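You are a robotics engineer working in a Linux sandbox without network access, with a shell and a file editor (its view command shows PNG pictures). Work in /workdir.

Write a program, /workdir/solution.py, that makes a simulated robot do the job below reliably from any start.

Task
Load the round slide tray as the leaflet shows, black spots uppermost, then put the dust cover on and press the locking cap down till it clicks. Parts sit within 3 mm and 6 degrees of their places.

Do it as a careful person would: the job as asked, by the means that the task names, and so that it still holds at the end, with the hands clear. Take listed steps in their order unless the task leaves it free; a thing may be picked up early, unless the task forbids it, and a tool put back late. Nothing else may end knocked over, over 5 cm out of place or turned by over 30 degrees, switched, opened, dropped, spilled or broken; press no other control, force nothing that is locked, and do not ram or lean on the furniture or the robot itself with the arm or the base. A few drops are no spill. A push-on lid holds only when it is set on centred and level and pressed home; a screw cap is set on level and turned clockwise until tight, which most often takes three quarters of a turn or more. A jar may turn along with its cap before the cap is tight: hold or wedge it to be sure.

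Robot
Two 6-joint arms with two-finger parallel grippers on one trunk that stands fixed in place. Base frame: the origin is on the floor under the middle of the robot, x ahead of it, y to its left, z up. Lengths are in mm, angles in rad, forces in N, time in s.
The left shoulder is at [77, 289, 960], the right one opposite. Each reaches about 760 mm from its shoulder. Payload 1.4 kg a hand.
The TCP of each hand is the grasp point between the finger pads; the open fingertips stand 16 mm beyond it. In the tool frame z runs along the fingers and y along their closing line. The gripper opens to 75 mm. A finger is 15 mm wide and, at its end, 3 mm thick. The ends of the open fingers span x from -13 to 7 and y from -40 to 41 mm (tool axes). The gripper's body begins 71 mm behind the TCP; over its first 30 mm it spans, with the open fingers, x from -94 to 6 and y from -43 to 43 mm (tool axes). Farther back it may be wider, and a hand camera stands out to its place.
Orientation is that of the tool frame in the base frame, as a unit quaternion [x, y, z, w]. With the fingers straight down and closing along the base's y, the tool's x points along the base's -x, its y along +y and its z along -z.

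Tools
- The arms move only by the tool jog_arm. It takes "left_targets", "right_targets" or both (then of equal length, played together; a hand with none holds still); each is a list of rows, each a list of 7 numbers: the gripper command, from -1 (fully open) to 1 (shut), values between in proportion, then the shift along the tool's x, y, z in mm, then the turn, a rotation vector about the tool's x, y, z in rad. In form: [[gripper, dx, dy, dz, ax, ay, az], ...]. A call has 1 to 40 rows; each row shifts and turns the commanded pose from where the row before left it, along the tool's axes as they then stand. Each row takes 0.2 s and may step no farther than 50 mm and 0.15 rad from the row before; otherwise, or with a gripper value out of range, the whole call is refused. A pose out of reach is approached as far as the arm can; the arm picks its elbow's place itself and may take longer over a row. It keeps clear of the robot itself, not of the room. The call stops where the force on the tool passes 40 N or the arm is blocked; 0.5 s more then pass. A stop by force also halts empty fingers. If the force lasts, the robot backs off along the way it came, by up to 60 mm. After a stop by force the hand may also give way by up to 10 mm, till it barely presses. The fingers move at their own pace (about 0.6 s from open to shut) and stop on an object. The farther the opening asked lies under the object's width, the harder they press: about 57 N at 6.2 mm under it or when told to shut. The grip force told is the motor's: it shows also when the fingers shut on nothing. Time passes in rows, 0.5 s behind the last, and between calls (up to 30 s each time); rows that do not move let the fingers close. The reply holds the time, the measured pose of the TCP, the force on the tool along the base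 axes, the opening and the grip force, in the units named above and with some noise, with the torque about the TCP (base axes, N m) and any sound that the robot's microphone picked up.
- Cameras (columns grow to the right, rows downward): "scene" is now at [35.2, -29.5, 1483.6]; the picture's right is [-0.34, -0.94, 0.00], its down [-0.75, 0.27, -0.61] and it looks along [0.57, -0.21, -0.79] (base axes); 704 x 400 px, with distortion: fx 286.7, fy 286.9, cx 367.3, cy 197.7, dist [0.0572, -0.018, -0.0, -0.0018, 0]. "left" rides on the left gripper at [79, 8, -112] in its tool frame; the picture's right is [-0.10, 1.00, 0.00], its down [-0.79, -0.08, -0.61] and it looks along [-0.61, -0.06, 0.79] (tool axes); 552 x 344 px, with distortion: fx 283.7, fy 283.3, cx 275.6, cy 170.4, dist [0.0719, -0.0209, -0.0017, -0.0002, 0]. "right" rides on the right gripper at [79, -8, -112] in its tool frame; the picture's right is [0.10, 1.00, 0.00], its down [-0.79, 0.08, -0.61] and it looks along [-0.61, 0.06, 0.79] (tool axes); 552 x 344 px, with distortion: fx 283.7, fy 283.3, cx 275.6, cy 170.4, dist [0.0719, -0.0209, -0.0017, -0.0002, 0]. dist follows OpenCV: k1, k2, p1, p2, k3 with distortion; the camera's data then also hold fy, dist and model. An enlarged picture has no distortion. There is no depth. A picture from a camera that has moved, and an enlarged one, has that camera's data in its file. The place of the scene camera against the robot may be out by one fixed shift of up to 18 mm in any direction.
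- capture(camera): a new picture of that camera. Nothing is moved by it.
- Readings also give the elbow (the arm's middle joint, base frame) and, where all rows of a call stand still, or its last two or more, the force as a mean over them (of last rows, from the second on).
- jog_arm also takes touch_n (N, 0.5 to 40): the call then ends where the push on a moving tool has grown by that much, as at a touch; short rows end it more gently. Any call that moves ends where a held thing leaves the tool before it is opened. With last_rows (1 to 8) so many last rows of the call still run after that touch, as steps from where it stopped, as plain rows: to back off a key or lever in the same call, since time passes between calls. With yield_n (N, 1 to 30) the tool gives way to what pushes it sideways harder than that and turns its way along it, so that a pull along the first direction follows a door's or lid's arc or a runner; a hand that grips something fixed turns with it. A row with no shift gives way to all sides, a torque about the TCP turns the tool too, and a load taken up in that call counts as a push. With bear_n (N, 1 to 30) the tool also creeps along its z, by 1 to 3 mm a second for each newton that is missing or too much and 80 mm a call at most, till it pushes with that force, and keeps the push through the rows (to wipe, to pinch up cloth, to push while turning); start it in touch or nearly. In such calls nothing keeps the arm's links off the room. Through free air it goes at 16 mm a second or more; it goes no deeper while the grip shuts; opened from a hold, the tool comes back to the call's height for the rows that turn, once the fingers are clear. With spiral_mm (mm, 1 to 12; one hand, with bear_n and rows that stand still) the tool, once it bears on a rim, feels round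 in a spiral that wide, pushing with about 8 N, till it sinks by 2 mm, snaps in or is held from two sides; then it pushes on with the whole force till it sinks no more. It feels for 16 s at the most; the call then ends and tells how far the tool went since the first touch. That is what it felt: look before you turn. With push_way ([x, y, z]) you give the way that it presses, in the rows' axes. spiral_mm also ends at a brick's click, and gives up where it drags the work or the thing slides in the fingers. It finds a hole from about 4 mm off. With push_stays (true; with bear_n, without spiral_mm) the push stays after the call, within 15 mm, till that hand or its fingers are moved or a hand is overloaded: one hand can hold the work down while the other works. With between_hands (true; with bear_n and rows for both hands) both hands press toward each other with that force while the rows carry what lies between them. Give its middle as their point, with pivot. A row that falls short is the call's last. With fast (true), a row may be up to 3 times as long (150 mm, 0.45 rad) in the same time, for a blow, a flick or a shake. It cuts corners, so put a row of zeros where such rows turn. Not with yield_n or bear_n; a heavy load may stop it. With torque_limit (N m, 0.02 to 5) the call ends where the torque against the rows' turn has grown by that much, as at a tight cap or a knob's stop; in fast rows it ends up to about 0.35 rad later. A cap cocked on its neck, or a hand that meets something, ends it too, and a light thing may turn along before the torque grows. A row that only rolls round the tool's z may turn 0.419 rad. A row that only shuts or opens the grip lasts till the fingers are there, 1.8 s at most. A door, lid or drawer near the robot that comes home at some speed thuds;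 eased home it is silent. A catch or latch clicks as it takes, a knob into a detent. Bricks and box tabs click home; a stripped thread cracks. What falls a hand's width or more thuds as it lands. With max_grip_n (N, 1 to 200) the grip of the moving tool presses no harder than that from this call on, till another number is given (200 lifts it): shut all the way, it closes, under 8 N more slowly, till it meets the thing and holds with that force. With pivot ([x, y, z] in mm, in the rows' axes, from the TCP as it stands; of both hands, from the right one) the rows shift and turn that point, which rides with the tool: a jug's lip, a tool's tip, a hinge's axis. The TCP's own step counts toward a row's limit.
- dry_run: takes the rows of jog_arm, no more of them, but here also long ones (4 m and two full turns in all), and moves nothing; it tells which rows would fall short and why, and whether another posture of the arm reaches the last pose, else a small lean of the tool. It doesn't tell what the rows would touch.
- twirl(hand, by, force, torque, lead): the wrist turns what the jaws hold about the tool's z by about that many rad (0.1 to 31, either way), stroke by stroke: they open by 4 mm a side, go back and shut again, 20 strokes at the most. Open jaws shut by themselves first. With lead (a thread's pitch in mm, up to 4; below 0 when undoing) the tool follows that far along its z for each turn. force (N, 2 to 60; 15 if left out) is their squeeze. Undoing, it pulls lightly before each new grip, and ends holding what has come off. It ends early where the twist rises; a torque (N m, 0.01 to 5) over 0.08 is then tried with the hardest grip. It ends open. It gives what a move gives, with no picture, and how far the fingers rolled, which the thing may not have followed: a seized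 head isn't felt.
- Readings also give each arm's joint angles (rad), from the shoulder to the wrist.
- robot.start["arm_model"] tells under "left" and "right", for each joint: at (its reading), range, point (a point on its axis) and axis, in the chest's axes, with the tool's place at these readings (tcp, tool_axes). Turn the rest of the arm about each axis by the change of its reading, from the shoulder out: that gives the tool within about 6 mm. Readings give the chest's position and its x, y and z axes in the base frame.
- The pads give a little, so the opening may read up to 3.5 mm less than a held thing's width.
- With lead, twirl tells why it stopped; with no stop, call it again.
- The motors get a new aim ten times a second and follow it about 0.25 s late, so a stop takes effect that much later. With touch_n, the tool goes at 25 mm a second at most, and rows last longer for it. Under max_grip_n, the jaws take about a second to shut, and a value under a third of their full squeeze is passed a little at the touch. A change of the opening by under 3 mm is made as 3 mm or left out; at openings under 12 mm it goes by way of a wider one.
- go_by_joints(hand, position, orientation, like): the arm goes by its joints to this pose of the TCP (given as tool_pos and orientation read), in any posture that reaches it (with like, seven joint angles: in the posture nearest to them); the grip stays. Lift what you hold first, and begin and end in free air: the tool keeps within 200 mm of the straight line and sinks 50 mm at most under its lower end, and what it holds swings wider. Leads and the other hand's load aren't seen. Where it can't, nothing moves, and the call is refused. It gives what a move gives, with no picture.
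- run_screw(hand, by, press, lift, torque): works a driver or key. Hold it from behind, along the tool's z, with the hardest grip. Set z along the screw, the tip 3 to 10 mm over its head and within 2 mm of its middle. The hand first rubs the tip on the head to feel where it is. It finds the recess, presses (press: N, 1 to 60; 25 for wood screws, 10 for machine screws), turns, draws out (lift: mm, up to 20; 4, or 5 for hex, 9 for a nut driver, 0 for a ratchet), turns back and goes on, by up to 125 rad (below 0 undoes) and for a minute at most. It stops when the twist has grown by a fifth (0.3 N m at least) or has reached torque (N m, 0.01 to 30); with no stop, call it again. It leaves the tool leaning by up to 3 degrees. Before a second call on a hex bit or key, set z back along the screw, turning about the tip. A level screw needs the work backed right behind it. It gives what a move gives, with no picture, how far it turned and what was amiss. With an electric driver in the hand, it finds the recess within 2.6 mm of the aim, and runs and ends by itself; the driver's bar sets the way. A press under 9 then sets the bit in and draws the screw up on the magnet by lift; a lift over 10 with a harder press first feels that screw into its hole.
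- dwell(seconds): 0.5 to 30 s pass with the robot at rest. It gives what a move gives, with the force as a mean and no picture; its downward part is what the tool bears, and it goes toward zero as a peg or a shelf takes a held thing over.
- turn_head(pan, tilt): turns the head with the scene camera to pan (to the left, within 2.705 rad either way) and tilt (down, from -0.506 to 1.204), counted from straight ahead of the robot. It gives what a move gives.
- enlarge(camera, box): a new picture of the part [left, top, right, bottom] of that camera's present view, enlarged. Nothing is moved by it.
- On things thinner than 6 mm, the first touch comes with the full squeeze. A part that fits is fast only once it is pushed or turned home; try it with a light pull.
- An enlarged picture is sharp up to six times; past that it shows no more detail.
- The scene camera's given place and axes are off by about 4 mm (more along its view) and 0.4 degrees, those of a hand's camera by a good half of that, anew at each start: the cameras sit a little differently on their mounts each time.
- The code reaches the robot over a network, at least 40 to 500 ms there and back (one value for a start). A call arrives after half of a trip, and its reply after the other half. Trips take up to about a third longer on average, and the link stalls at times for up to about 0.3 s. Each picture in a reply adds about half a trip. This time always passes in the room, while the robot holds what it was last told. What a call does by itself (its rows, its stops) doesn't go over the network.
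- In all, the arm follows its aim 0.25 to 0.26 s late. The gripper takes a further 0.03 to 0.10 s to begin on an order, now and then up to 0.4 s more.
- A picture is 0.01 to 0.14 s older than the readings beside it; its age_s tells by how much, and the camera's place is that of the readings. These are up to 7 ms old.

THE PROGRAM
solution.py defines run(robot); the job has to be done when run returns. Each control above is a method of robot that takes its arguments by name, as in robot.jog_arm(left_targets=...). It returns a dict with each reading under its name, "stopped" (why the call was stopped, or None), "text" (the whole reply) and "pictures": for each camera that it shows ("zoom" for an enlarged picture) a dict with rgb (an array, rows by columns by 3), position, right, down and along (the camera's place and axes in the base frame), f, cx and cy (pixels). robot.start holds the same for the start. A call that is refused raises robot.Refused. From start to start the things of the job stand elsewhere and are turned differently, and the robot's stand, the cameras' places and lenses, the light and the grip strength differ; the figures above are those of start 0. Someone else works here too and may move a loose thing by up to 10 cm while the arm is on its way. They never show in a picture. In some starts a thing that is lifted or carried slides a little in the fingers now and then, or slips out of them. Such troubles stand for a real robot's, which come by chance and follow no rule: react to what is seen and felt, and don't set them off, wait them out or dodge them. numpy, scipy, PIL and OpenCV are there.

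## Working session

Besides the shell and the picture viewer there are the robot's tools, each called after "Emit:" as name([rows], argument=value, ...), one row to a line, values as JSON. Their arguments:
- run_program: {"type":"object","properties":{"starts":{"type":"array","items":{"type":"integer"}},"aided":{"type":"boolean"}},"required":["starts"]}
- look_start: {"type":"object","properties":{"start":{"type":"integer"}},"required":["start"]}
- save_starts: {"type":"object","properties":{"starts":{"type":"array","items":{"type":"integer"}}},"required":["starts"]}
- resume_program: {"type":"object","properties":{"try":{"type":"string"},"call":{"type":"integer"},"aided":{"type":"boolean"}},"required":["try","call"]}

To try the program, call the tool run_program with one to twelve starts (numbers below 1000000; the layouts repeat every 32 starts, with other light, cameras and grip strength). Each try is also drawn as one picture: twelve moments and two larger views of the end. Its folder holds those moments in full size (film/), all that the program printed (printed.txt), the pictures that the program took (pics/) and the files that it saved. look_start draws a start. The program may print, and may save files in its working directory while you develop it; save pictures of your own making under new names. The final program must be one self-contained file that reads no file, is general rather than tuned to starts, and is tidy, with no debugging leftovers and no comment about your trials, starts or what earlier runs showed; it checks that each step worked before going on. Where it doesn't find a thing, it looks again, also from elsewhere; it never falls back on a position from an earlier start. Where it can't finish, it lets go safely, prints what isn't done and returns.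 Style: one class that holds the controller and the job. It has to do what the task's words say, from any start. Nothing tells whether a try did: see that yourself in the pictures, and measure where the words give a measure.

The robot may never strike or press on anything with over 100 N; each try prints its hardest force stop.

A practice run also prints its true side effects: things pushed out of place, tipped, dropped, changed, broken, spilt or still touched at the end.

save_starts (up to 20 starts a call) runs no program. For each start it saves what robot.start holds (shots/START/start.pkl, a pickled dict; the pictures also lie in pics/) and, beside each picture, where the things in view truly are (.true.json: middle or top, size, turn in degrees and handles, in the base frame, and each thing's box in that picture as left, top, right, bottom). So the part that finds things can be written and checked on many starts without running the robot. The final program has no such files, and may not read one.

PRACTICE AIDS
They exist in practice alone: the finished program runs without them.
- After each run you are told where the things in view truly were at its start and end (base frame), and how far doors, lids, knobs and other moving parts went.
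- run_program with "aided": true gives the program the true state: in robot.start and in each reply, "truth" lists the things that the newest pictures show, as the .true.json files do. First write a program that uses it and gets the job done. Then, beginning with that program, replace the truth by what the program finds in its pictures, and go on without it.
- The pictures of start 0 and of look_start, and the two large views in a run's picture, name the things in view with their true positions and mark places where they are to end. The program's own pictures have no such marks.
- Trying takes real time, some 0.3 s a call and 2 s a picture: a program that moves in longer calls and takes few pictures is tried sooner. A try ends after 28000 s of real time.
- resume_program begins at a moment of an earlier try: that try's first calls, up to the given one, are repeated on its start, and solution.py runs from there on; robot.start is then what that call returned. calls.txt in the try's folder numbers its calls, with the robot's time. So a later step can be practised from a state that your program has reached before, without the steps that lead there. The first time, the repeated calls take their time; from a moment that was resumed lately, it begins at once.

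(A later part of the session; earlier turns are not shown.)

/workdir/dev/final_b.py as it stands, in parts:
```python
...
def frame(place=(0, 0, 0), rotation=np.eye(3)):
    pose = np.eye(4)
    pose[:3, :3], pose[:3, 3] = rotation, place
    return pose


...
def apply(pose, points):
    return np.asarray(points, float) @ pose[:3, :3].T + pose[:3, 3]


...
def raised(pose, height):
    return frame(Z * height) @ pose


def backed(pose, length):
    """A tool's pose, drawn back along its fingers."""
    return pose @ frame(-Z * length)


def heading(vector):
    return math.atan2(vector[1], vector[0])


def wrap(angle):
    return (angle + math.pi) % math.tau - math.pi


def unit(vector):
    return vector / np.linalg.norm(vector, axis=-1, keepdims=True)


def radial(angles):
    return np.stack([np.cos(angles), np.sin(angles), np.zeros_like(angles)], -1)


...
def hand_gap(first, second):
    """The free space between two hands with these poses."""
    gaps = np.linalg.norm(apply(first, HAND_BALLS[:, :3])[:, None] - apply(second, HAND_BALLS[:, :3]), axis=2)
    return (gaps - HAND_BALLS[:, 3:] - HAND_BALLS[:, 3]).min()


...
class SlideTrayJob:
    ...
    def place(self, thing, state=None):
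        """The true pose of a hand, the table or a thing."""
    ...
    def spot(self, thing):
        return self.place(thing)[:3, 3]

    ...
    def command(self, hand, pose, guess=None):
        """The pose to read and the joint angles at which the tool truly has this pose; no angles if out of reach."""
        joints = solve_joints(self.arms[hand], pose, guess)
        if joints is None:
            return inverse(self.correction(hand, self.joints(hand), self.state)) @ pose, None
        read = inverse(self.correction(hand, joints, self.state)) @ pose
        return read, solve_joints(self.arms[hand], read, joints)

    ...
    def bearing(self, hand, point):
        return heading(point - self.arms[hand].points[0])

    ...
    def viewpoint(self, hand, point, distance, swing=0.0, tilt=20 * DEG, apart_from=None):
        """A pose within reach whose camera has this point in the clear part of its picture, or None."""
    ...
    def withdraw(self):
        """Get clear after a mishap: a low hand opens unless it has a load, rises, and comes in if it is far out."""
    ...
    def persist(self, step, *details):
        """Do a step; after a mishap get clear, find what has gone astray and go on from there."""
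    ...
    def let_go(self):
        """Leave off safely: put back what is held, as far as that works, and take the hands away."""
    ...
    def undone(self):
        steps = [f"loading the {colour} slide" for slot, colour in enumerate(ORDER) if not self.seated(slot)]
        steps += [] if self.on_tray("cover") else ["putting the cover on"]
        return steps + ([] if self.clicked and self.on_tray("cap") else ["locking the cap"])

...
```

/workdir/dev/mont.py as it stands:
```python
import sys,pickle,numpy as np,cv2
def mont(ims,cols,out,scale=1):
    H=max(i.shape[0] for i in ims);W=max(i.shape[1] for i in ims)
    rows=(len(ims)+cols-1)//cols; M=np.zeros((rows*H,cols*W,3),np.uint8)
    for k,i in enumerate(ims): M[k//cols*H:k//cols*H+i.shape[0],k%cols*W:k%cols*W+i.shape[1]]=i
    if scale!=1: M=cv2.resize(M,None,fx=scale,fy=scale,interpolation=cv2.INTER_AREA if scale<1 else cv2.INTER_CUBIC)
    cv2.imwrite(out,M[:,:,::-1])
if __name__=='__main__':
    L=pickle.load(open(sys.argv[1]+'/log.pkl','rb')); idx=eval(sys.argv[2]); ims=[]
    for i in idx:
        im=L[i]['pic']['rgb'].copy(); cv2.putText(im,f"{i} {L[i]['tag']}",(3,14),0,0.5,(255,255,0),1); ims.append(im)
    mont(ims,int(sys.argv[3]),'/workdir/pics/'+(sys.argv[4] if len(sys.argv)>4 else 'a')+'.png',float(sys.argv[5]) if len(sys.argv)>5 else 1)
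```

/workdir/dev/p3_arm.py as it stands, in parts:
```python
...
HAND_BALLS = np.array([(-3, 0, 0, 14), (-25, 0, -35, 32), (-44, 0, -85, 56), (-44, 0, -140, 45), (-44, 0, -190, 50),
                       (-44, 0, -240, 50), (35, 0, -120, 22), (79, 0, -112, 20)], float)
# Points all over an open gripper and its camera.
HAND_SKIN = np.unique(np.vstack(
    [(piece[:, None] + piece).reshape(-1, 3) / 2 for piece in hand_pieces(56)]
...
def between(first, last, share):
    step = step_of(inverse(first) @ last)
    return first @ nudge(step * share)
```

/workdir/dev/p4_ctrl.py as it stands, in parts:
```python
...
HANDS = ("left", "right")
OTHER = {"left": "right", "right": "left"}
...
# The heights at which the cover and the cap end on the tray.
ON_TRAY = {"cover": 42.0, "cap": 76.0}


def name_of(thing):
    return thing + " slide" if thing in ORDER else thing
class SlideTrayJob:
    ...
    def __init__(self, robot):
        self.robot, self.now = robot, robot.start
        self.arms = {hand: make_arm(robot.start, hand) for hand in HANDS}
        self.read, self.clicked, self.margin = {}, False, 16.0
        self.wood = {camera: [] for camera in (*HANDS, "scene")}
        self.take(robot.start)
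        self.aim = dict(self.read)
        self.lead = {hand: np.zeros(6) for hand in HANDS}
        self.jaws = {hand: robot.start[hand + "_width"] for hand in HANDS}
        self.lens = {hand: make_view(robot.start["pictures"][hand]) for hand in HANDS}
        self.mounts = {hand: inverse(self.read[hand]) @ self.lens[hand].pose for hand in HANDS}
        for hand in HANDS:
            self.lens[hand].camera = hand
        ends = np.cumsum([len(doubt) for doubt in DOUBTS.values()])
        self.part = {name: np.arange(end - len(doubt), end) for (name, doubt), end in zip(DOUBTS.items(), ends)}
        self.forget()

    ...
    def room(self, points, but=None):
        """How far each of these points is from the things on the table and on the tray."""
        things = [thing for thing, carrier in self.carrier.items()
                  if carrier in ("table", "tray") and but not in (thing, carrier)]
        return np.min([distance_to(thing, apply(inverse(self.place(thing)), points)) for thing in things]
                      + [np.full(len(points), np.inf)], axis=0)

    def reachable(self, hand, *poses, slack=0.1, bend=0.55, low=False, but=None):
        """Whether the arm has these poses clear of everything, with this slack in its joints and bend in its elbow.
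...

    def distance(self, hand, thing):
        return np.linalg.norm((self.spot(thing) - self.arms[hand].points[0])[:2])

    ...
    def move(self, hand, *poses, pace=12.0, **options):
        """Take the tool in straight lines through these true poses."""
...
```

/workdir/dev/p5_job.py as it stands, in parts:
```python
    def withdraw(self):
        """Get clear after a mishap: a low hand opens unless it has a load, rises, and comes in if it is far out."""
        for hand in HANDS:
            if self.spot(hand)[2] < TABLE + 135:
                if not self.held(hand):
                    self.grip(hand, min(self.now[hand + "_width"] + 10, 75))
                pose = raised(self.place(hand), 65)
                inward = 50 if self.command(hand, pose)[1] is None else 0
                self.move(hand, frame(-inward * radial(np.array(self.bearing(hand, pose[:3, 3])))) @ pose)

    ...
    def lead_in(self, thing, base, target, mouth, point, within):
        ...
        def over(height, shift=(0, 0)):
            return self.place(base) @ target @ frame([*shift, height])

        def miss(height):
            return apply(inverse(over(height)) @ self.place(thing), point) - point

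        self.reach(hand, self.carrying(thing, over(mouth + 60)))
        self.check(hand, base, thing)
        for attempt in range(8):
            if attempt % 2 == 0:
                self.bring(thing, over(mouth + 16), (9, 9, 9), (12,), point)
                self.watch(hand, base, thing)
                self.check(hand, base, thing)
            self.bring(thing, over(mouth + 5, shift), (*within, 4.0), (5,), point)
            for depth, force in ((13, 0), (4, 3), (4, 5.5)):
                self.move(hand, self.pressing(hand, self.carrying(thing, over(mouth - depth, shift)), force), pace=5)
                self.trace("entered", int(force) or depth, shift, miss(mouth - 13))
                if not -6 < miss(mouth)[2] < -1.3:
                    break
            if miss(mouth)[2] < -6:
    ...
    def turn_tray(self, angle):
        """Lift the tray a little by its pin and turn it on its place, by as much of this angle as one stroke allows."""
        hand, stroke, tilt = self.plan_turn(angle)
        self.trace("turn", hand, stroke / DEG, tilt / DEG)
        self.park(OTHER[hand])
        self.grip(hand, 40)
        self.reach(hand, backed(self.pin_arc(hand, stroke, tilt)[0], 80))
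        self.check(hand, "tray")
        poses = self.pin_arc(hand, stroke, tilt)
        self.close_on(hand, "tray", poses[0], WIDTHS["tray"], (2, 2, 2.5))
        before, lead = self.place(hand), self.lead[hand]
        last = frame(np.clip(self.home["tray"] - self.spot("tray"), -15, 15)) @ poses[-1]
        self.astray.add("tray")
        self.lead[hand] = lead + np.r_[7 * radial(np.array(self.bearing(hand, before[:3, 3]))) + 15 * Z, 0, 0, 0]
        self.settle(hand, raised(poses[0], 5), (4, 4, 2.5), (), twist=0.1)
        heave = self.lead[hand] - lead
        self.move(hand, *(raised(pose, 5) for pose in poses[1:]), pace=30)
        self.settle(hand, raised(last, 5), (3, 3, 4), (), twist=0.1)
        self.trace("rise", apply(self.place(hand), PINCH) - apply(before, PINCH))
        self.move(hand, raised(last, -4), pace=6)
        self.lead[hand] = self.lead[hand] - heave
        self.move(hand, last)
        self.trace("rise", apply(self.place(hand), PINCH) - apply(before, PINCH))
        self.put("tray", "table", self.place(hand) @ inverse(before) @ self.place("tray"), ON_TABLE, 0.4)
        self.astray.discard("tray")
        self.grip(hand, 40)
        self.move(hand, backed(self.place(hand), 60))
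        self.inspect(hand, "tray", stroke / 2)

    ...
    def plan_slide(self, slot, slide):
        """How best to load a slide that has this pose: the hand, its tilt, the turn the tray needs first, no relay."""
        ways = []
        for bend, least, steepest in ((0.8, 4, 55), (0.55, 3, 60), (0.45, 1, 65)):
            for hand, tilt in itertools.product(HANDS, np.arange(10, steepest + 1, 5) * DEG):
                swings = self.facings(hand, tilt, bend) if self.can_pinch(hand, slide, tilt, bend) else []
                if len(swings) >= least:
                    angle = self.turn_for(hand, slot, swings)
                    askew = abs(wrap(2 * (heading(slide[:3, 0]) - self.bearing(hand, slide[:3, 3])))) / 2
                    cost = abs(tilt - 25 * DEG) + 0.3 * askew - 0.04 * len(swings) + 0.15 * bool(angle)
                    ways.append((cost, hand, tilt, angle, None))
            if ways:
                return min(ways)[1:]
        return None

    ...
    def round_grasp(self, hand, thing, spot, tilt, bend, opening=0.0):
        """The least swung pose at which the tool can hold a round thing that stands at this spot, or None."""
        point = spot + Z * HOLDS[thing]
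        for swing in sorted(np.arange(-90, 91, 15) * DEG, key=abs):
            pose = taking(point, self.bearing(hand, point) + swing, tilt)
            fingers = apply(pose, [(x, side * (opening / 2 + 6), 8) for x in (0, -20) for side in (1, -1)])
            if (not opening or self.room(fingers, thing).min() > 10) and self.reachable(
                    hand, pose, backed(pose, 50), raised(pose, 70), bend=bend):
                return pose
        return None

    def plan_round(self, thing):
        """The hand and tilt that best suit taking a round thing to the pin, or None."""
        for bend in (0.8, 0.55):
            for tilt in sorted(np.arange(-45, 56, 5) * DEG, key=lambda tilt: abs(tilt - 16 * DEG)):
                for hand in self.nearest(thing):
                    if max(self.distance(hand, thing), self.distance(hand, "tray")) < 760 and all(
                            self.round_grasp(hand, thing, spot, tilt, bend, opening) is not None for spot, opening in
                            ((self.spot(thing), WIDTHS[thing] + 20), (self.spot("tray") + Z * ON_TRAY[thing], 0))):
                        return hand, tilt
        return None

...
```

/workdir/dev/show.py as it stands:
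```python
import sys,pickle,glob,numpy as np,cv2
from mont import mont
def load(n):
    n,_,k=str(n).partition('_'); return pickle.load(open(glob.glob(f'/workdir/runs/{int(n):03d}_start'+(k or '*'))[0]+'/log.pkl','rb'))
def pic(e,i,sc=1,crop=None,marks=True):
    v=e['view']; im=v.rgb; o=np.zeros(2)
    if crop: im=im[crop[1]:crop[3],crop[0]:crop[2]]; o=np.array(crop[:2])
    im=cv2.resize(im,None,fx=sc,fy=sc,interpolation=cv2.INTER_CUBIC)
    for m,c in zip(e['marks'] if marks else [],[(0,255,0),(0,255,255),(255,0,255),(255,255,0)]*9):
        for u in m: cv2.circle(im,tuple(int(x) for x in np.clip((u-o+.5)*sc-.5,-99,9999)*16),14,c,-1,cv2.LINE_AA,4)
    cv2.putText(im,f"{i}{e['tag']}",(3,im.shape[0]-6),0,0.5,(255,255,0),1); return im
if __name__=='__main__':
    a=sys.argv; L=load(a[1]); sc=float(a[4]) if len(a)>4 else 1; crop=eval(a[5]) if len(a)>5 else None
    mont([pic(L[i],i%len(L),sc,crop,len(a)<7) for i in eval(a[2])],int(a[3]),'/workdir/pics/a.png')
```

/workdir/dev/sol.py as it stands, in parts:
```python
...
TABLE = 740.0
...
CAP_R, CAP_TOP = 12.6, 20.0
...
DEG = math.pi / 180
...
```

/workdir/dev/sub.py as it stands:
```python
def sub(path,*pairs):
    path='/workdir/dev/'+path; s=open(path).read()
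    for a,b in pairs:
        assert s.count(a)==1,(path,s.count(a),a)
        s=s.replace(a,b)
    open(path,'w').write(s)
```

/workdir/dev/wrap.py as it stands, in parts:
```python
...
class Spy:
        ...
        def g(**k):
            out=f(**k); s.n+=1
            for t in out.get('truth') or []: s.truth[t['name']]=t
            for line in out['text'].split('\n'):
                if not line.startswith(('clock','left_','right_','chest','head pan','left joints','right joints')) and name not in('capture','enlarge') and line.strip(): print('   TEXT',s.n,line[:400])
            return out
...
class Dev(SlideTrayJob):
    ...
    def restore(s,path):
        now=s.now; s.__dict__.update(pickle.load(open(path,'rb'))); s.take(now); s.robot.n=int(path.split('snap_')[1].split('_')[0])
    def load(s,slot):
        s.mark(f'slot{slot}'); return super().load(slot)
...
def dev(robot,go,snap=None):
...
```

View /workdir/pics/a.png

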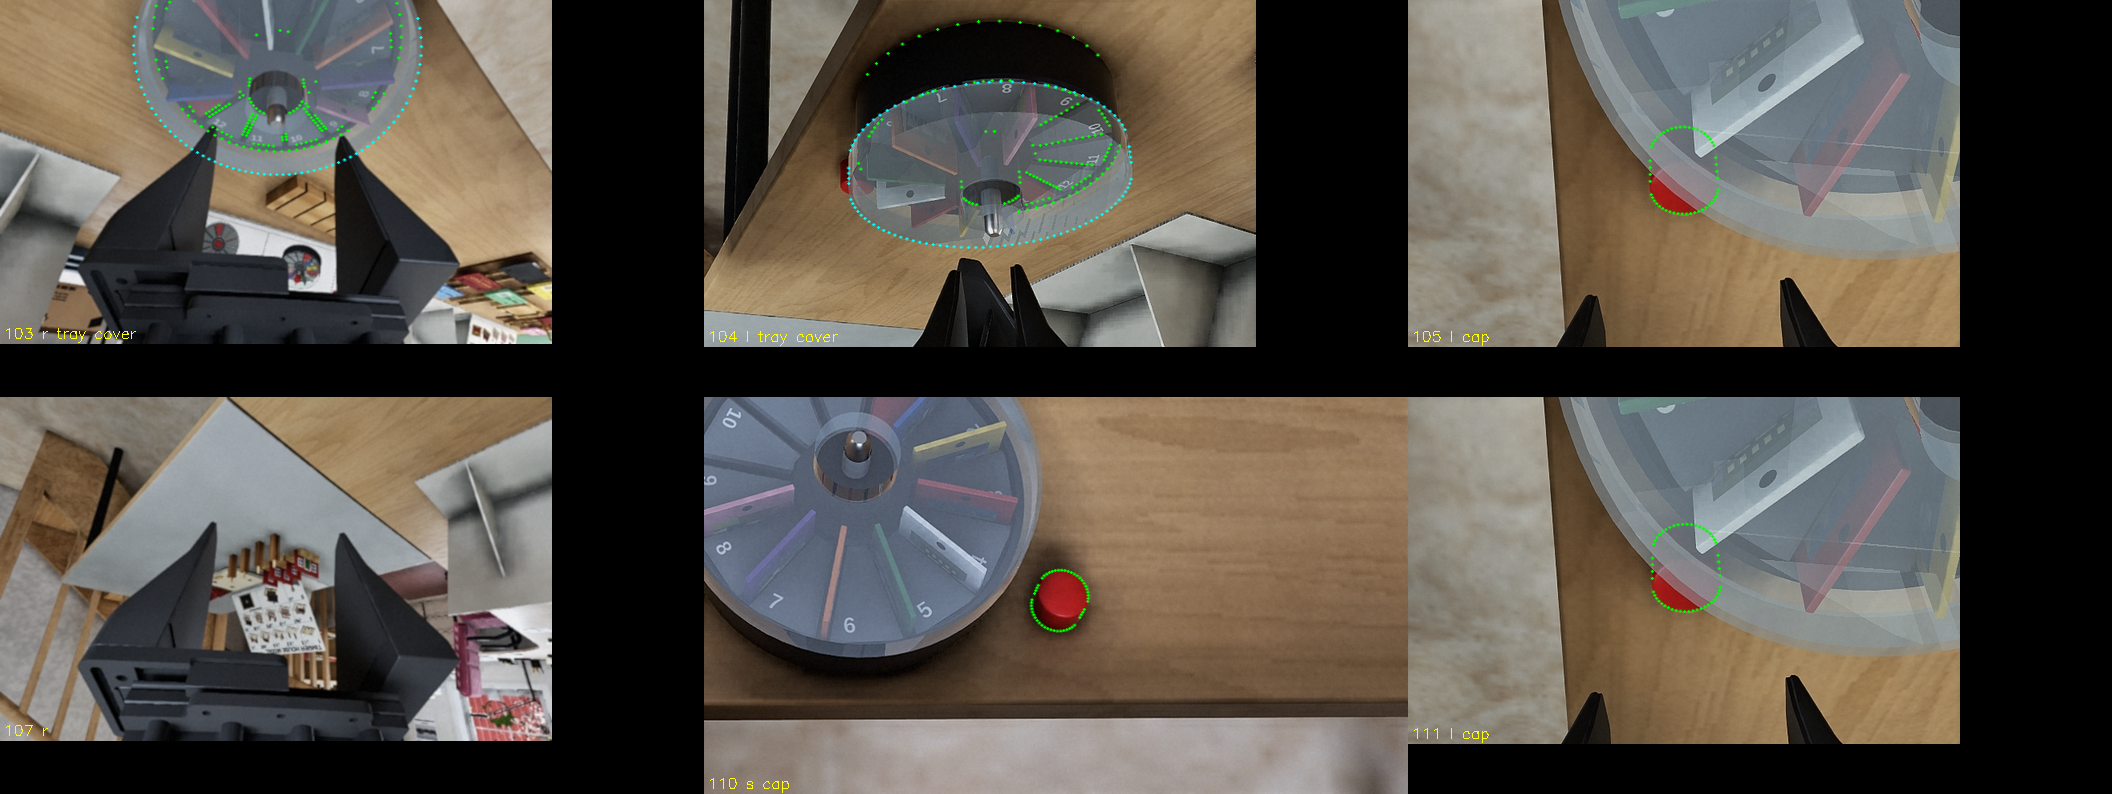

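```bash
cd /workdir/dev; cat full.py; cat > z4.py <<'E'
from wrap import *
from show import load
L=load('83_8774')
k=[i for i,e in enumerate(L) if e['now']['clock']>425 and e['now']['clock']<456]
for i in k:
    e=L[i]; P=e['places']
    def d(T): return f"{T[:3,3]} az {heading(T[:3,1])/DEG-90:.0f} tilt {math.acos(-T[2,2])/DEG:.0f}"
    print(i,e['tag'],e['now']['clock'],'L',d(P['left']),'R',d(P['right']),'gap',round(hand_gap(P['left'],P['right'])))
j=Dev.__new__(Dev); e=L[k[-7]]
for i in k:
    e=L[i]
    if ' r tray purple' in e['tag']:
        j.__dict__.update(copy.deepcopy(e['snap'])); j.now=e['now']
        hand,other='right','left'; point=j.spot('purple')
        swing = np.clip(wrap(2 * (heading(j.place(hand)[:3, 1]) - j.bearing(other, point))) / 2, -0.6, 0.6)
        for distance in (400,470,540):
            pose=j.viewpoint(other,point,distance,swing,25*DEG,j.place(hand))
            print(i,distance,swing,None if pose is None else (d(pose),round(hand_gap(pose,j.place(hand))),j.command(other,pose)[1]))
E
python3 z4.py
```

```text
import sys; sys.path.insert(0,'/workdir/dev')
from wrap import *
def run(robot): dev(robot,lambda j: j.work())
77  r tray purple 428.4 L [ 207.8  476.9 1070.5] az 50 tilt 30 R [600.5 -96.4 888.4] az -27 tilt 46 gap 472
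78  l tray purple 437.6 L [ 499.5  160.7 1012. ] az -66 tilt 40 R [599.8 -95.  839.8] az -27 tilt 45 gap 115
79  r tray purple 437.6 L [ 499.8  159.7 1012.2] az -66 tilt 40 R [600.7 -95.1 839.8] az -27 tilt 45 gap 114
80  r tray 445.2 L [ 500.4  160.1 1012. ] az -66 tilt 40 R [600.6 -95.7 794.5] az -27 tilt 45 gap 123
81  r tray purple 448.8 L [ 500.5  160.1 1012. ] az -66 tilt 40 R [567.6 -79.2 827. ] az -27 tilt 45 gap 107
82  l 451.6 L [437.   49.6 971.1] az -40 tilt 38 R [567.6 -80.1 826.2] az -27 tilt 45 gap -19
83  r 451.6 L [437.   49.6 971.1] az -40 tilt 38 R [567.9 -80.2 826.3] az -27 tilt 45 gap -19
84  s 451.6 L [437.   49.6 971.1] az -40 tilt 38 R [567.9 -80.2 826.3] az -27 tilt 45 gap -19
85  l 454.5 L [437.   49.6 971.2] az -40 tilt 38 R [565.9 -80.8 826.1] az -27 tilt 44 gap -20
86  r 454.5 L [437.   49.6 971.2] az -40 tilt 38 R [566.4 -81.2 826.3] az -27 tilt 44 gap -19
87  s 454.5 L [437.   49.6 971.2] az -40 tilt 38 R [566.4 -81.2 826.3] az -27 tilt 44 gap -19
77 400 -0.6 None
77 470 -0.6 ('[ 500.6  158.9 1057.5] az -66 tilt 40', 116, array([ 0.2,  0.5,  0.9,  1.3,  1. , -0.8]))
77 540 -0.6 ('[ 464.2  247.4 1029.2] az -66 tilt 50', 210, array([-0.1,  0.3,  1.4,  1.1,  0.8, -1.1]))
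79 400 -0.6 None
79 470 -0.6 ('[ 500.8  159.7 1009.6] az -66 tilt 40', 114, array([ 0.2,  0.5,  1.2,  1.1,  1. , -0.8]))
79 540 -0.6 ('[ 478.2  216.6 1043.6] az -66 tilt 40', 173, array([ 0.1,  0.4,  1.2,  1.3,  1. , -1. ]))
81 400 -0.6 None
81 470 -0.6 ('[ 300.  -136.6  914.1] az 9 tilt 50', 117, array([1.3, 0.8, 1.1, 1.1, 2.5, 1.4]))
81 540 -0.6 ('[477.7 216.5 999.1] az -66 tilt 40', 155, array([ 0.1,  0.4,  1.4,  1.1,  1. , -1. ]))
```

```bash
cd /workdir/dev; grep -l "plan_round" *.py | tr '\n' ' '; echo; cat sub.py; ls -t *.py | head -20 | tr '\n' ' '; echo; cat y4.py | head -60; grep -n "hand_gap\|viewpoint(" p*.py
```

```text
e4.py final_a.py final_b.py final_v1.py gen.py p5_job.py sol.py t22.py 
def sub(path,*pairs):
    path='/workdir/dev/'+path; s=open(path).read()
    for a,b in pairs:
        assert s.count(a)==1,(path,s.count(a),a)
        s=s.replace(a,b)
    open(path,'w').write(s)
z4.py z3.py final_b.py sol.py z2.py z1.py p5_job.py t61.py p1_geom.py p4_ctrl.py mini.py stat_sl.py p3_arm.py t60.py stat_cap.py h5.py h6.py ed12.py h4.py h3.py 
from wrap import *
def make(*variants):
  def go(j):
    h='right'; j.verbose=False
    if not hasattr(j,'wood'): j.wood={c:[] for c in ('left','right','scene')}
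    j.park('left'); j.grip(h,0); j.inspect(h,'cover',0,40*DEG)
    for tilt,r,depth,back,dt,pull,roll in variants:
        R=frame(PINCH)@frame(rotation=turn(Z*roll*DEG))@frame(-PINCH)
        s=j.spot('cover'); az=j.bearing(h,s); u=radial(np.array(az)); point=s-r*u+Z*27
        pose=taking(point,az,tilt*DEG)@R; q=j.command(h,pose)[1]
        out=[f'VAR tilt {tilt} r {r} depth {depth} back {back} dt {dt} pull {pull} roll {roll} dist {j.distance(h,"cover"):.0f} elbow {None if q is None else round(q[2],2)}']
        def rep(t):
            d=apply(j.place(h),PINCH)-point; f=np.array(j.now[h+'_wrist_force'])
            out.append(f"   {t} u {d@u:.1f} z {d[2]:.1f} Fu {f@u:.1f} Fz {f[2]:.1f} tilt {math.acos(-j.place(h)[2,2])/DEG:.0f}")
        try:
            j.reach(h,raised(pose,40)); j.settle(h,pose,(3,3,2),(12,)); rep('set')
            pressed=taking(point-depth*Z-back*u,az,(tilt-dt)*DEG)@R
            j.move(h,pressed,frame(pull*u)@pressed,frame(pull*u)@pose,pace=9); rep('eased')
            here=(apply(j.place(h),PINCH)-point)*[1,1,0]
            j.move(h,frame(here+50*Z)@pose); j.loosen('cover',1); j.inspect(h,'cover',0,40*DEG)
            out.append(f'   MOVED {(j.spot("cover")-s)@u:.1f} aside {(j.spot("cover")-s)@np.cross(Z,u):.1f}')
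        except InterruptedError as e: out.append(str(e)); j.withdraw(); j.grip(h,0)
        print('\n'.join('@'+o for o in out))
  return go
p3_arm.py:61:def hand_gap(first, second):
p4_ctrl.py:416:                pose = self.viewpoint(hand, point, 400)
p4_ctrl.py:428:            pose = self.viewpoint(hand, self.spot(thing) + Z * 20, distance + more, swing, tilt)
p4_ctrl.py:497:    def viewpoint(self, hand, point, distance, swing=0.0, tilt=20 * DEG, apart_from=None):
p4_ctrl.py:505:            if pose[2, 3] > TABLE + 95 and (apart_from is None or hand_gap(pose, apart_from) > 110):
p5_job.py:38:            pose = self.viewpoint(other, point, distance, swing, 25 * DEG, self.place(hand))
p5_job.py:40:                crowded = hand_gap(self.place(other), self.place(hand)) < 85
```

```bash
cd /workdir/dev; cat gen.py | head -70; ls ../shots | wc -l; sed -n 1,30p gen2.py
```

```text
import os; os.environ['OMP_NUM_THREADS']='1'; os.environ['OPENBLAS_NUM_THREADS']='1'
import pickle,numpy as np,time,sys
from sol import *
from multiprocessing import Pool
class R: pass
_,START=pickle.load(open('/workdir/runs/012_start3/truth.pkl','rb'))
# table frame: origin at a fixed thing of the table
F15=None
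STANDS=[((x,y),0) for x in (485,535) for y in (580,630,680)]+[((145,470),45),((74,470),45),((110,435),45),((110,505),45)]
STANDS+=[((1003,322),-45),((1038,287),-45),((1038,357),-45),((1003,392),-45)]
def make(seed):
    g=np.random.default_rng(seed); U=g.uniform
    (ox,oy),a=STANDS[seed%len(STANDS)]; T=upright([ox,oy,TABLE],a*DEG)
    while True:
        if a: T=upright([ox+U(-30,30),oy+U(-30,30),TABLE],a*DEG)
        tray=np.array([U(-110,20),U(-800,-735),0]); cover=np.array([U(-75,0),U(-1130,-980) if a<=0 else U(-1060,-960),0]); rack=upright([U(-115 if a>0 else -45,40),U(-500,-400),0],U(-30,30)*DEG)
        cap=np.array([U(-185,130),U(-990,-670),0])
        if min(np.linalg.norm(cap-tray),np.linalg.norm(cap-cover))>125 and np.linalg.norm(tray-cover)>215 and distance_to('rack',apply(inverse(rack),[tray]))[0]>110:
            pts=apply(T,[tray+Z*40,cover+Z*17,cap+Z*10,apply(rack@berth(0),0*Z),apply(rack@berth(7),0*Z)])
            if np.minimum(*(np.linalg.norm(pts-[77,s*289,960],axis=1) for s in (1,-1))).max()<750: break
    r=R(); r.start=START; j=SlideTrayJob(r)
    for h in HANDS: j.state[j.part[h]]=g.normal(size=27)*ARM_DOUBT*.8*(np.arange(27)<15)
    for k,p in (('tray',tray),('cover',cover),('cap',cap)): j.put(k,'table',T@upright(p,U(-3,3)),ON_TABLE)
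    j.put('rack','table',T@rack,ON_TABLE)
    for i,c in enumerate('red orange blue pink green yellow purple white'.split()):
        j.put(c,'rack',j.place('rack')@berth(i),IN_SLOT)
    for k in ('tray','cover','cap','rack'): j.note_ground(k)
    return j,a
def fake(j,log):
    def draw(thing,ways,hand):
        p=j.plan_draw(thing,ways); log.append(f'{thing}{np.linalg.norm(p[3]):.0f}')
        j.put(thing,'table',frame(p[3])@j.place(thing),ON_TABLE); j.note_ground(thing)
    j.draw=draw
def one(seed):
    j,a=make(seed); bad=[]; tilts=[]; fake(j,tilts); t0=time.time()
    where={k:j.spot(k)[:2].round().astype(int).tolist() for k in ('tray','cover','cap','rack')}
    j.draw_near('tray')
    try: j.plan_turn(2)
    except RuntimeError: bad.append('turn')
    for s in range(8):
        c=ORDER[s]
        if s in (0,2,3,6) and not bad:
            p=j.make_way(lambda: j.plan_slide(s,j.place(c)) or j.plan_relay(s))
            if p: tilts.append(round(p[1]/DEG) if p[3] is None else 'R')
            else: bad.append(c+str(round(j.distance(j.nearest(c)[0],c))))
        j.put(c,'tray',j.place('tray')@seat(s),IN_SLOT)
    for th in ('cover','cap'):
        if th=='cover' and np.linalg.norm(from_plate(j.spot(th))[:2])<=42:
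            way=j.way_out(th,j.spot(th),58)
            if all(j.round_grasp(j.nearest(th)[0],th,j.spot(th)+75*s,0.,.55) is None for s in COMPASS): tilts.append('out')
            else: j.put(th,'table',frame(way)@j.place(th),ON_TABLE); j.note_ground(th)
        j.draw_near(th)
        p=j.make_way(lambda: j.plan_round(th)); tilts.append(p and round(p[1]/DEG))
        if not p: bad.append(th)
        j.put(th,'tray',raised(j.place('tray'),ON_TRAY[th]),ON_PIN)
    out=seed,a,bad,tilts,where,round(heading(j.place('rack')[:3,0])/DEG),round(time.time()-t0)
    if '-v' in sys.argv: print(*out,flush=True)
    return out
if __name__=='__main__':
    with Pool(2) as p: out=p.map(one,eval(sys.argv[1]),2)
    for a in (0,45,-45): print(a,sum(o[1]==a for o in out),'failed',sum(o[1]==a and bool(o[2]) for o in out))
    for o in out:
        if o[2]: print(*o)
16
import gen
from gen import *
from t22 import job
def make2(seed):
    g=np.random.default_rng(seed); U=g.uniform
    n=[0,1,6,15,12,8,2,5,9,11,13,7][seed%12]; j=job(n)
    for h in HANDS: j.state[j.part[h]]=g.normal(size=27)*ARM_DOUBT*.8*(np.arange(27)<15)
    th=('tray','cover','cap')[seed//12%3]
    while True:
        way=U(50,100)*radial(np.array(U(0,7)))
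        p=j.spot(th)+way
        if j.room(p[None],th).min()>corners(th)[-1,0]+8 and min(np.linalg.norm(p-[77,s*289,960]) for s in (1,-1))<765: break
    j.put(th,'table',frame(way)@j.place(th),ON_TABLE); j.note_ground(th)
    return j,(n,th)
gen.make=make2
if __name__=='__main__':
    with Pool(2) as p: out=p.map(one,eval(sys.argv[1]),2)
    print(len(out),'failed',sum(bool(o[2]) for o in out))
    for o in out:
        if o[2]: print(*o)
```

```bash
cd /workdir/dev; cat > ed13.py <<'E'
from sub import sub
sub('p3_arm.py',('''def hand_gap(first, second):
    """The free space between two hands with these poses."""
    gaps = np.linalg.norm(apply(first, HAND_BALLS[:, :3])[:, None] - apply(second, HAND_BALLS[:, :3]), axis=2)
    return (gaps - HAND_BALLS[:, 3:] - HAND_BALLS[:, 3]).min()
''','''def hand_gap(pose, other, elbow):
    """The free space between a hand with this pose and another hand with its forearm."""
    balls = np.c_[apply(other, HAND_BALLS[:, :3]), HAND_BALLS[:, 3]]
    balls = np.vstack([balls, np.linspace(balls[WRIST], [*elbow, 45], 6)])
    gaps = np.linalg.norm(apply(pose, HAND_BALLS[:, :3])[:, None] - balls[:, :3], axis=2)
    return (gaps - HAND_BALLS[:, 3:] - balls[:, 3]).min()
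'''),
('''(35, 0, -120, 22), (79, 0, -112, 20)], float)
''','''(35, 0, -120, 22), (79, 0, -112, 20)], float)
WRIST = HAND_BALLS[:, 2].argmin()
'''))
sub('p4_ctrl.py',
('''ON_TRAY = {"cover": 42.0, "cap": 76.0}
''','''ON_TRAY = {"cover": 42.0, "cap": 76.0}
# How much more the hand prefers to lean at each attempt of a step, so that what fails again is done in another way.
LEANS = np.array([0, 0, 12, -10, 24, 6, -18, 32]) * DEG
'''),
('self.read, self.clicked, self.margin = {}, False, 16.0','self.read, self.clicked, self.margin, self.lean = {}, False, 16.0, 0.0'),
('self.spot(thing) + Z * 20, distance + more, swing, tilt)','self.spot(thing) + Z * 20, distance + more, swing, tilt, thing)'),
('''    def viewpoint(self, hand, point, distance, swing=0.0, tilt=20 * DEG, apart_from=None):
        """A pose within reach whose camera has this point in the clear part of its picture, or None."""
        mount = self.mounts[hand]
        target = apply(mount, unit(np.array([0, -0.3, 1])) * distance)
''','''    def gap(self, hand, pose):
        """How far a hand with this pose is from the other arm."""
        return hand_gap(pose, self.place(OTHER[hand]), self.now[OTHER[hand] + "_elbow"])

    def hidden(self, thing, hand, pose):
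        """Whether something stands between a thing on the table and the camera of a hand with this pose."""
        if self.carrier.get(thing) != "table":
            return False
        line = np.linspace(self.spot(thing) + Z * 10, apply(pose, self.mounts[hand][:3, 3]), 20)
        return self.room(line, thing).min() < CAP_R

    def viewpoint(self, hand, point, distance, swing=0.0, tilt=20 * DEG, thing=None):
        """A pose whose camera has this point in the clear part of its picture, or None.

        The hand must get there without nearing the other arm, and nothing may hide the thing, if one is given.
        """
        here, target = self.place(hand), apply(self.mounts[hand], unit(np.array([0, -0.3, 1])) * distance)
'''),
('''            if pose[2, 3] > TABLE + 95 and (apart_from is None or hand_gap(pose, apart_from) > 110):
                if self.reachable(hand, pose):
                    return pose
''','''            if pose[2, 3] > TABLE + 95 and self.gap(hand, pose) > 110 and not self.hidden(thing, hand, pose):
                passing = min(self.gap(hand, between(here, pose, share)) for share in (0.25, 0.5, 0.75))
                if passing > 50 and self.reachable(hand, pose):
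                    return pose
'''))
sub('p5_job.py',
('''        """Get clear after a mishap: a low hand opens unless it has a load, rises, and comes in if it is far out."""
        for hand in HANDS:
''','''        """Get clear after a mishap.

        The higher hand backs off if it is near the other arm. A low hand opens unless it has a load, rises,
        and comes in if it is far out.
        """
        high = max(HANDS, key=lambda hand: self.spot(hand)[2])
        if self.gap(high, self.place(high)) < 70:
            self.move(high, frame(30 * Z - 110 * self.outward(high, self.spot(high))) @ self.place(high))
        for hand in HANDS:
'''),
('frame(-inward * radial(np.array(self.bearing(hand, pose[:3, 3])))) @ pose)','frame(-inward * self.outward(hand, pose[:3, 3])) @ pose)'),
('np.r_[7 * radial(np.array(self.bearing(hand, before[:3, 3]))) + 15 * Z, 0, 0, 0]','np.r_[7 * self.outward(hand, before[:3, 3]) + 15 * Z, 0, 0, 0]'),
('swing, 25 * DEG, self.place(hand))','swing, 25 * DEG)'),
('''                crowded = hand_gap(self.place(other), self.place(hand)) < 85
                if crowded or np.linalg.norm''','''                if self.gap(other, self.place(other)) < 85 or np.linalg.norm'''),
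('cost = abs(tilt - 25 * DEG) + 0.3','cost = abs(tilt - 25 * DEG - self.lean) + 0.3'),
('key=lambda tilt: abs(tilt - 16 * DEG))','key=lambda tilt: abs(tilt - 16 * DEG - self.lean))'),
('''        """The least swung pose at which the tool can hold a round thing that stands at this spot, or None."""
''','''        """The least swung pose at which the tool can hold a round thing that stands at this spot, or None.

        If it is to be taken there, with fingers of this opening, they need room and the camera a free view.
        """
'''),
('''            if (not opening or self.room(fingers, thing).min() > 10) and self.reachable(
                    hand, pose, backed(pose, 50), raised(pose, 70), bend=bend):
                return pose
''','''            if opening and (self.room(fingers, thing).min() < 10 or self.hidden(thing, hand, backed(pose, 50))):
                continue
            if self.reachable(hand, pose, backed(pose, 50), raised(pose, 70), bend=bend):
                return pose
'''),
('''        for attempt in range(8):
            try:
                if attempt:
''','''        for attempt, self.lean in enumerate(LEANS):
            try:
                if attempt:
'''))
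sub('p4_ctrl.py',('''    def distance(self, hand, thing):
''','''    def outward(self, hand, point):
        return radial(np.array(self.bearing(hand, point)))

    def distance(self, hand, thing):
'''))
sub('p5_job.py',('''        for attempt, self.lean in enumerate(LEANS):
            try:
''','''        for attempt, lean in enumerate(LEANS):
            self.lean = lean
            try:
'''))
sub('wrap.py',("now=s.now; s.__dict__.update","now=s.now; s.lean=0.0; s.__dict__.update"))
E
python3 ed13.py && sh build.sh && cat > z5.py <<'E'
from wrap import *
from show import load
import glob,sys
def d(T): return f"{T[:3,3]} az {heading(T[:3,1])/DEG-90:.0f} tilt {math.acos(-T[2,2])/DEG:.0f}"
j=Dev.__new__(Dev); j.lean=0
L=load('83_917987'); e=L[104]; j.__dict__.update(copy.deepcopy(e['snap'])); j.now=e['now']
for lean in LEANS:
    j.lean=lean; p=j.plan_round('cap'); print(round(lean/DEG),p and (p[0],round(p[1]/DEG),d(j.round_grasp(p[0],'cap',j.spot('cap'),p[1],.55,45))))
j.lean=0
L=load('83_8774'); e=L[81]; j.__dict__.update(copy.deepcopy(e['snap'])); j.now=e['now']
for dist in (400,470,540):
    p=j.viewpoint('left',j.spot('purple'),dist,-.6,25*DEG); print(dist,None if p is None else d(p))
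# gaps of the watchers in earlier tries
for f in sorted(glob.glob('../runs/083_start*')):
    L=pickle.load(open(f+'/log.pkl','rb')); g=[]
    for e in L:
        j.__dict__.update(copy.deepcopy(e['snap'])); j.now=e['now']; c=e['view'].camera
        if c in HANDS: g.append(round(j.gap(c,j.place(c))))
    print(f[-8:],sorted(g)[:14])
E
python3 z5.py
```

```text
0 ('right', 35, '[ 309.4 -186.5  761.2] az 70 tilt 35')
0 ('right', 35, '[ 309.4 -186.5  761.2] az 70 tilt 35')
12 ('right', 35, '[ 309.4 -186.5  761.2] az 70 tilt 35')
-10 ('right', 35, '[ 309.4 -186.5  761.2] az 70 tilt 35')
24 ('right', 40, '[ 307.5 -186.4  760.6] az 55 tilt 40')
6 ('right', 35, '[ 309.4 -186.5  761.2] az 70 tilt 35')
-18 ('right', 35, '[ 309.4 -186.5  761.2] az 70 tilt 35')
32 ('right', 50, '[ 306.7 -187.5  759.2] az 55 tilt 50')
400 None
470 None
540 [477.7 216.5 999.1] az -66 tilt 40
rt177117 [111, 112, 113, 119, 120, 121, 121, 121, 122, 122, 123, 123, 131, 132]
rt177765 [101, 102, 107, 112, 114, 114, 116, 117, 117, 117, 118, 119, 119, 119]
rt211758 [125, 126, 127, 127, 127, 128, 128, 128, 129, 130, 130, 131, 133, 133]
rt222833 [102, 103, 106, 112, 112, 118, 118, 118, 122, 122, 123, 133, 134, 134]
rt229135 [112, 112, 115, 115, 118, 119, 119, 120, 120, 120, 121, 121, 124, 125]
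rt306529 [102, 110, 112, 112, 112, 113, 113, 113, 114, 115, 115, 118, 119, 119]
rt332071 [112, 112, 115, 116, 117, 117, 117, 117, 118, 119, 119, 121, 122, 123]
rt568608 [108, 113, 115, 117, 118, 118, 119, 120, 122, 123, 124, 124, 124, 124]
rt814381 [89, 100, 108, 109, 110, 111, 112, 114, 115, 116, 117, 120, 123, 123]
tart8774 [-22, -22, -22, -22, -22, -22, -22, -22, -22, -22, -22, -21, -21, -21]
rt917987 [109, 109, 109, 110, 110, 111, 117, 118, 118, 118, 119, 119, 122, 123]
rt921887 [100, 112, 121, 122, 124, 128, 128, 129, 129, 131, 131, 132, 132, 132]
```

```bash
cd /workdir; ls runs/083_start917987 | grep "_cap" | head -2; cat > solution.py <<'E'
import sys; sys.path.insert(0,'/workdir/dev')
from wrap import *
def go(j):
    j.withdraw()
    for s in range(6,8): j.persist(j.load,s)
    j.persist(j.fit_cover); j.persist(j.lock_cap); print(j.undone()); j.let_go()
def run(robot): dev(robot,go,'/workdir/runs/083_start8774/snap_270_mishap.pkl')
E
```

```text
snap_376_cap.pkl
snap_389_cap.pkl
```

Emit:
resume_program(try="083_start8774", call=270)

```text
start 8774: the program ran to its end; ended at 703 s after 144 calls; force stops 0; side effects: none; picture: runs/084_start8774/film.png
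truly, at the start (base frame, mm): round slide tray middle [620.0, -76.0, 784.0], turned -60.0 degrees; blue slide middle [453.0, 91.0, 771.0], turned -50.0 degrees; yellow slide middle [383.0, 174.0, 771.0], turned -50.0 degrees; red slide middle [499.0, 36.0, 771.0], turned -50.0 degrees; white slide middle [336.0, 229.0, 771.0], turned -50.0 degrees; green slide middle [406.0, 146.0, 771.0], turned -50.0 degrees; orange slide middle [476.0, 64.0, 771.0], turned -50.0 degrees; purple slide middle [360.0, 201.0, 771.0], turned -50.0 degrees; pink slide middle [429.0, 119.0, 771.0], turned -50.0 degrees; dust cover middle [795.0, -302.0, 757.0], turned 2.0 degrees; locking cap middle [538.0, -207.0, 750.0], turned -89.0 degrees; slide sorter middle [418.0, 133.0, 751.0], turned -50.0 degrees; slide leaflet middle [555.0, 335.0, 873.0], turned -42.0 degrees
truly, at the end (base frame, mm): round slide tray middle [652.0, -121.0, 784.0], turned 138.0 degrees; blue slide middle [690.0, -79.0, 771.0], turned 138.0 degrees; yellow slide middle [706.0, -104.0, 771.0], turned 108.0 degrees; red slide middle [707.0, -133.0, 771.0], turned 78.0 degrees; white slide middle [694.0, -159.0, 771.0], turned 48.0 degrees; green slide middle [670.0, -175.0, 771.0], turned 18.0 degrees; orange slide middle [640.0, -177.0, 771.0], turned -12.0 degrees; purple slide middle [614.0, -164.0, 771.0], turned -42.0 degrees; pink slide middle [598.0, -139.0, 771.0], turned -72.0 degrees; dust cover middle [652.0, -121.0, 799.0], turned 24.0 degrees; locking cap middle [652.0, -121.0, 827.0], turned -83.0 degrees; blue ticket pad middle [136.0, 532.0, 758.0], turned -45.0 degrees; box leaflet middle [149.0, 750.0, 873.0], turned 135.0 degrees; ribbed board middle [14.0, 530.0, 747.0], turned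 -45.0 degrees; slide leaflet middle [555.0, 335.0, 873.0], turned -42.0 degrees
```

```bash
cd /workdir; cat solution.py; ls dev; ls runs | tail -15; ls runs/083_start917987
```

```text
import sys; sys.path.insert(0,'/workdir/dev')
from wrap import *
def go(j):
    j.withdraw()
    for s in range(6,8): j.persist(j.load,s)
    j.persist(j.fit_cover); j.persist(j.lock_cap); print(j.undone()); j.let_go()
def run(robot): dev(robot,go,'/workdir/runs/083_start8774/snap_270_mishap.pkl')
__pycache__
bak7
base.py
build.sh
cal5.pkl
data.py
e1.py
e2.py
e3.py
e4.py
ed10.py
ed11.py
ed12.py
ed13.py
ed8.py
ed9.py
ed_tidy.py
final.py
final_a.py
final_b.py
final_v1.py
full.py
gen.py
gen2.py
h1.py
h2.py
h3.py
h4.py
h5.py
h6.py
kin.py
mini.py
mont.py
mp.py
old
p1_geom.bak9
p1_geom.py
p2_models.py
p3_arm.py
p4_ctrl.bak10
p4_ctrl.bak11
p4_ctrl.bak12
p4_ctrl.bak9
p4_ctrl.py
p5_job.bak10
p5_job.bak11
p5_job.bak12
p5_job.bak9
p5_job.py
redo.py
reg.py
reg2.py
regs.py
sag.pkl
show.py
sm.sh
sol.py
sol_v1.py
stat_cap.py
stat_sl.py
sub.py
t1.py
t10.py
t11.py
t12.py
t13.py
t14.py
t15.py
t16.py
t17.py
t18.py
t19.py
t2.py
t20.py
t21.py
t22.py
t23.py
t24.py
t25.py
t26.py
t27.py
t28.py
t29.py
t3.py
t30.py
t31.py
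t32.py
t33.py
t34.py
t35.py
t36.py
t37.py
t38.py
t39.py
t4.py
t40.py
t41.py
t42.py
t43.py
t5.py
t50.py
t51.py
t52.py
t53.py
t6.py
t60.py
t61.py
t7.py
t8.py
t9.py
unused.py
vis.py
wide.pkl
wrap.py
x1.py
x2.py
x3.py
y1.py
y2.py
y3.py
y4.py
z1.py
z2.py
z3.py
z4.py
z5.py
082_start839064
082_start916936
083_start177117
083_start177765
083_start211758
083_start222833
083_start229135
083_start306529
083_start332071
083_start568608
083_start814381
083_start8774
083_start917987
083_start921887
084_start8774
calls.txt
film
film.png
log.pkl
pics
printed.txt
snap_103_slot1.pkl
snap_129_slot2.pkl
snap_174_slot3.pkl
snap_202_slot4.pkl
snap_248_slot5.pkl
snap_275_slot6.pkl
snap_321_slot7.pkl
snap_347_cover.pkl
snap_376_cap.pkl
snap_380_mishap.pkl
snap_389_cap.pkl
snap_392_mishap.pkl
snap_401_cap.pkl
snap_404_mishap.pkl
snap_413_cap.pkl
snap_416_mishap.pkl
snap_425_cap.pkl
snap_428_mishap.pkl
snap_42_slot0.pkl
snap_437_cap.pkl
snap_440_mishap.pkl
snap_449_cap.pkl
snap_452_mishap.pkl
snap_461_cap.pkl
snap_464_mishap.pkl
snap_467_mishap.pkl
snap_7_mishap.pkl
solution.py
trace.txt
```

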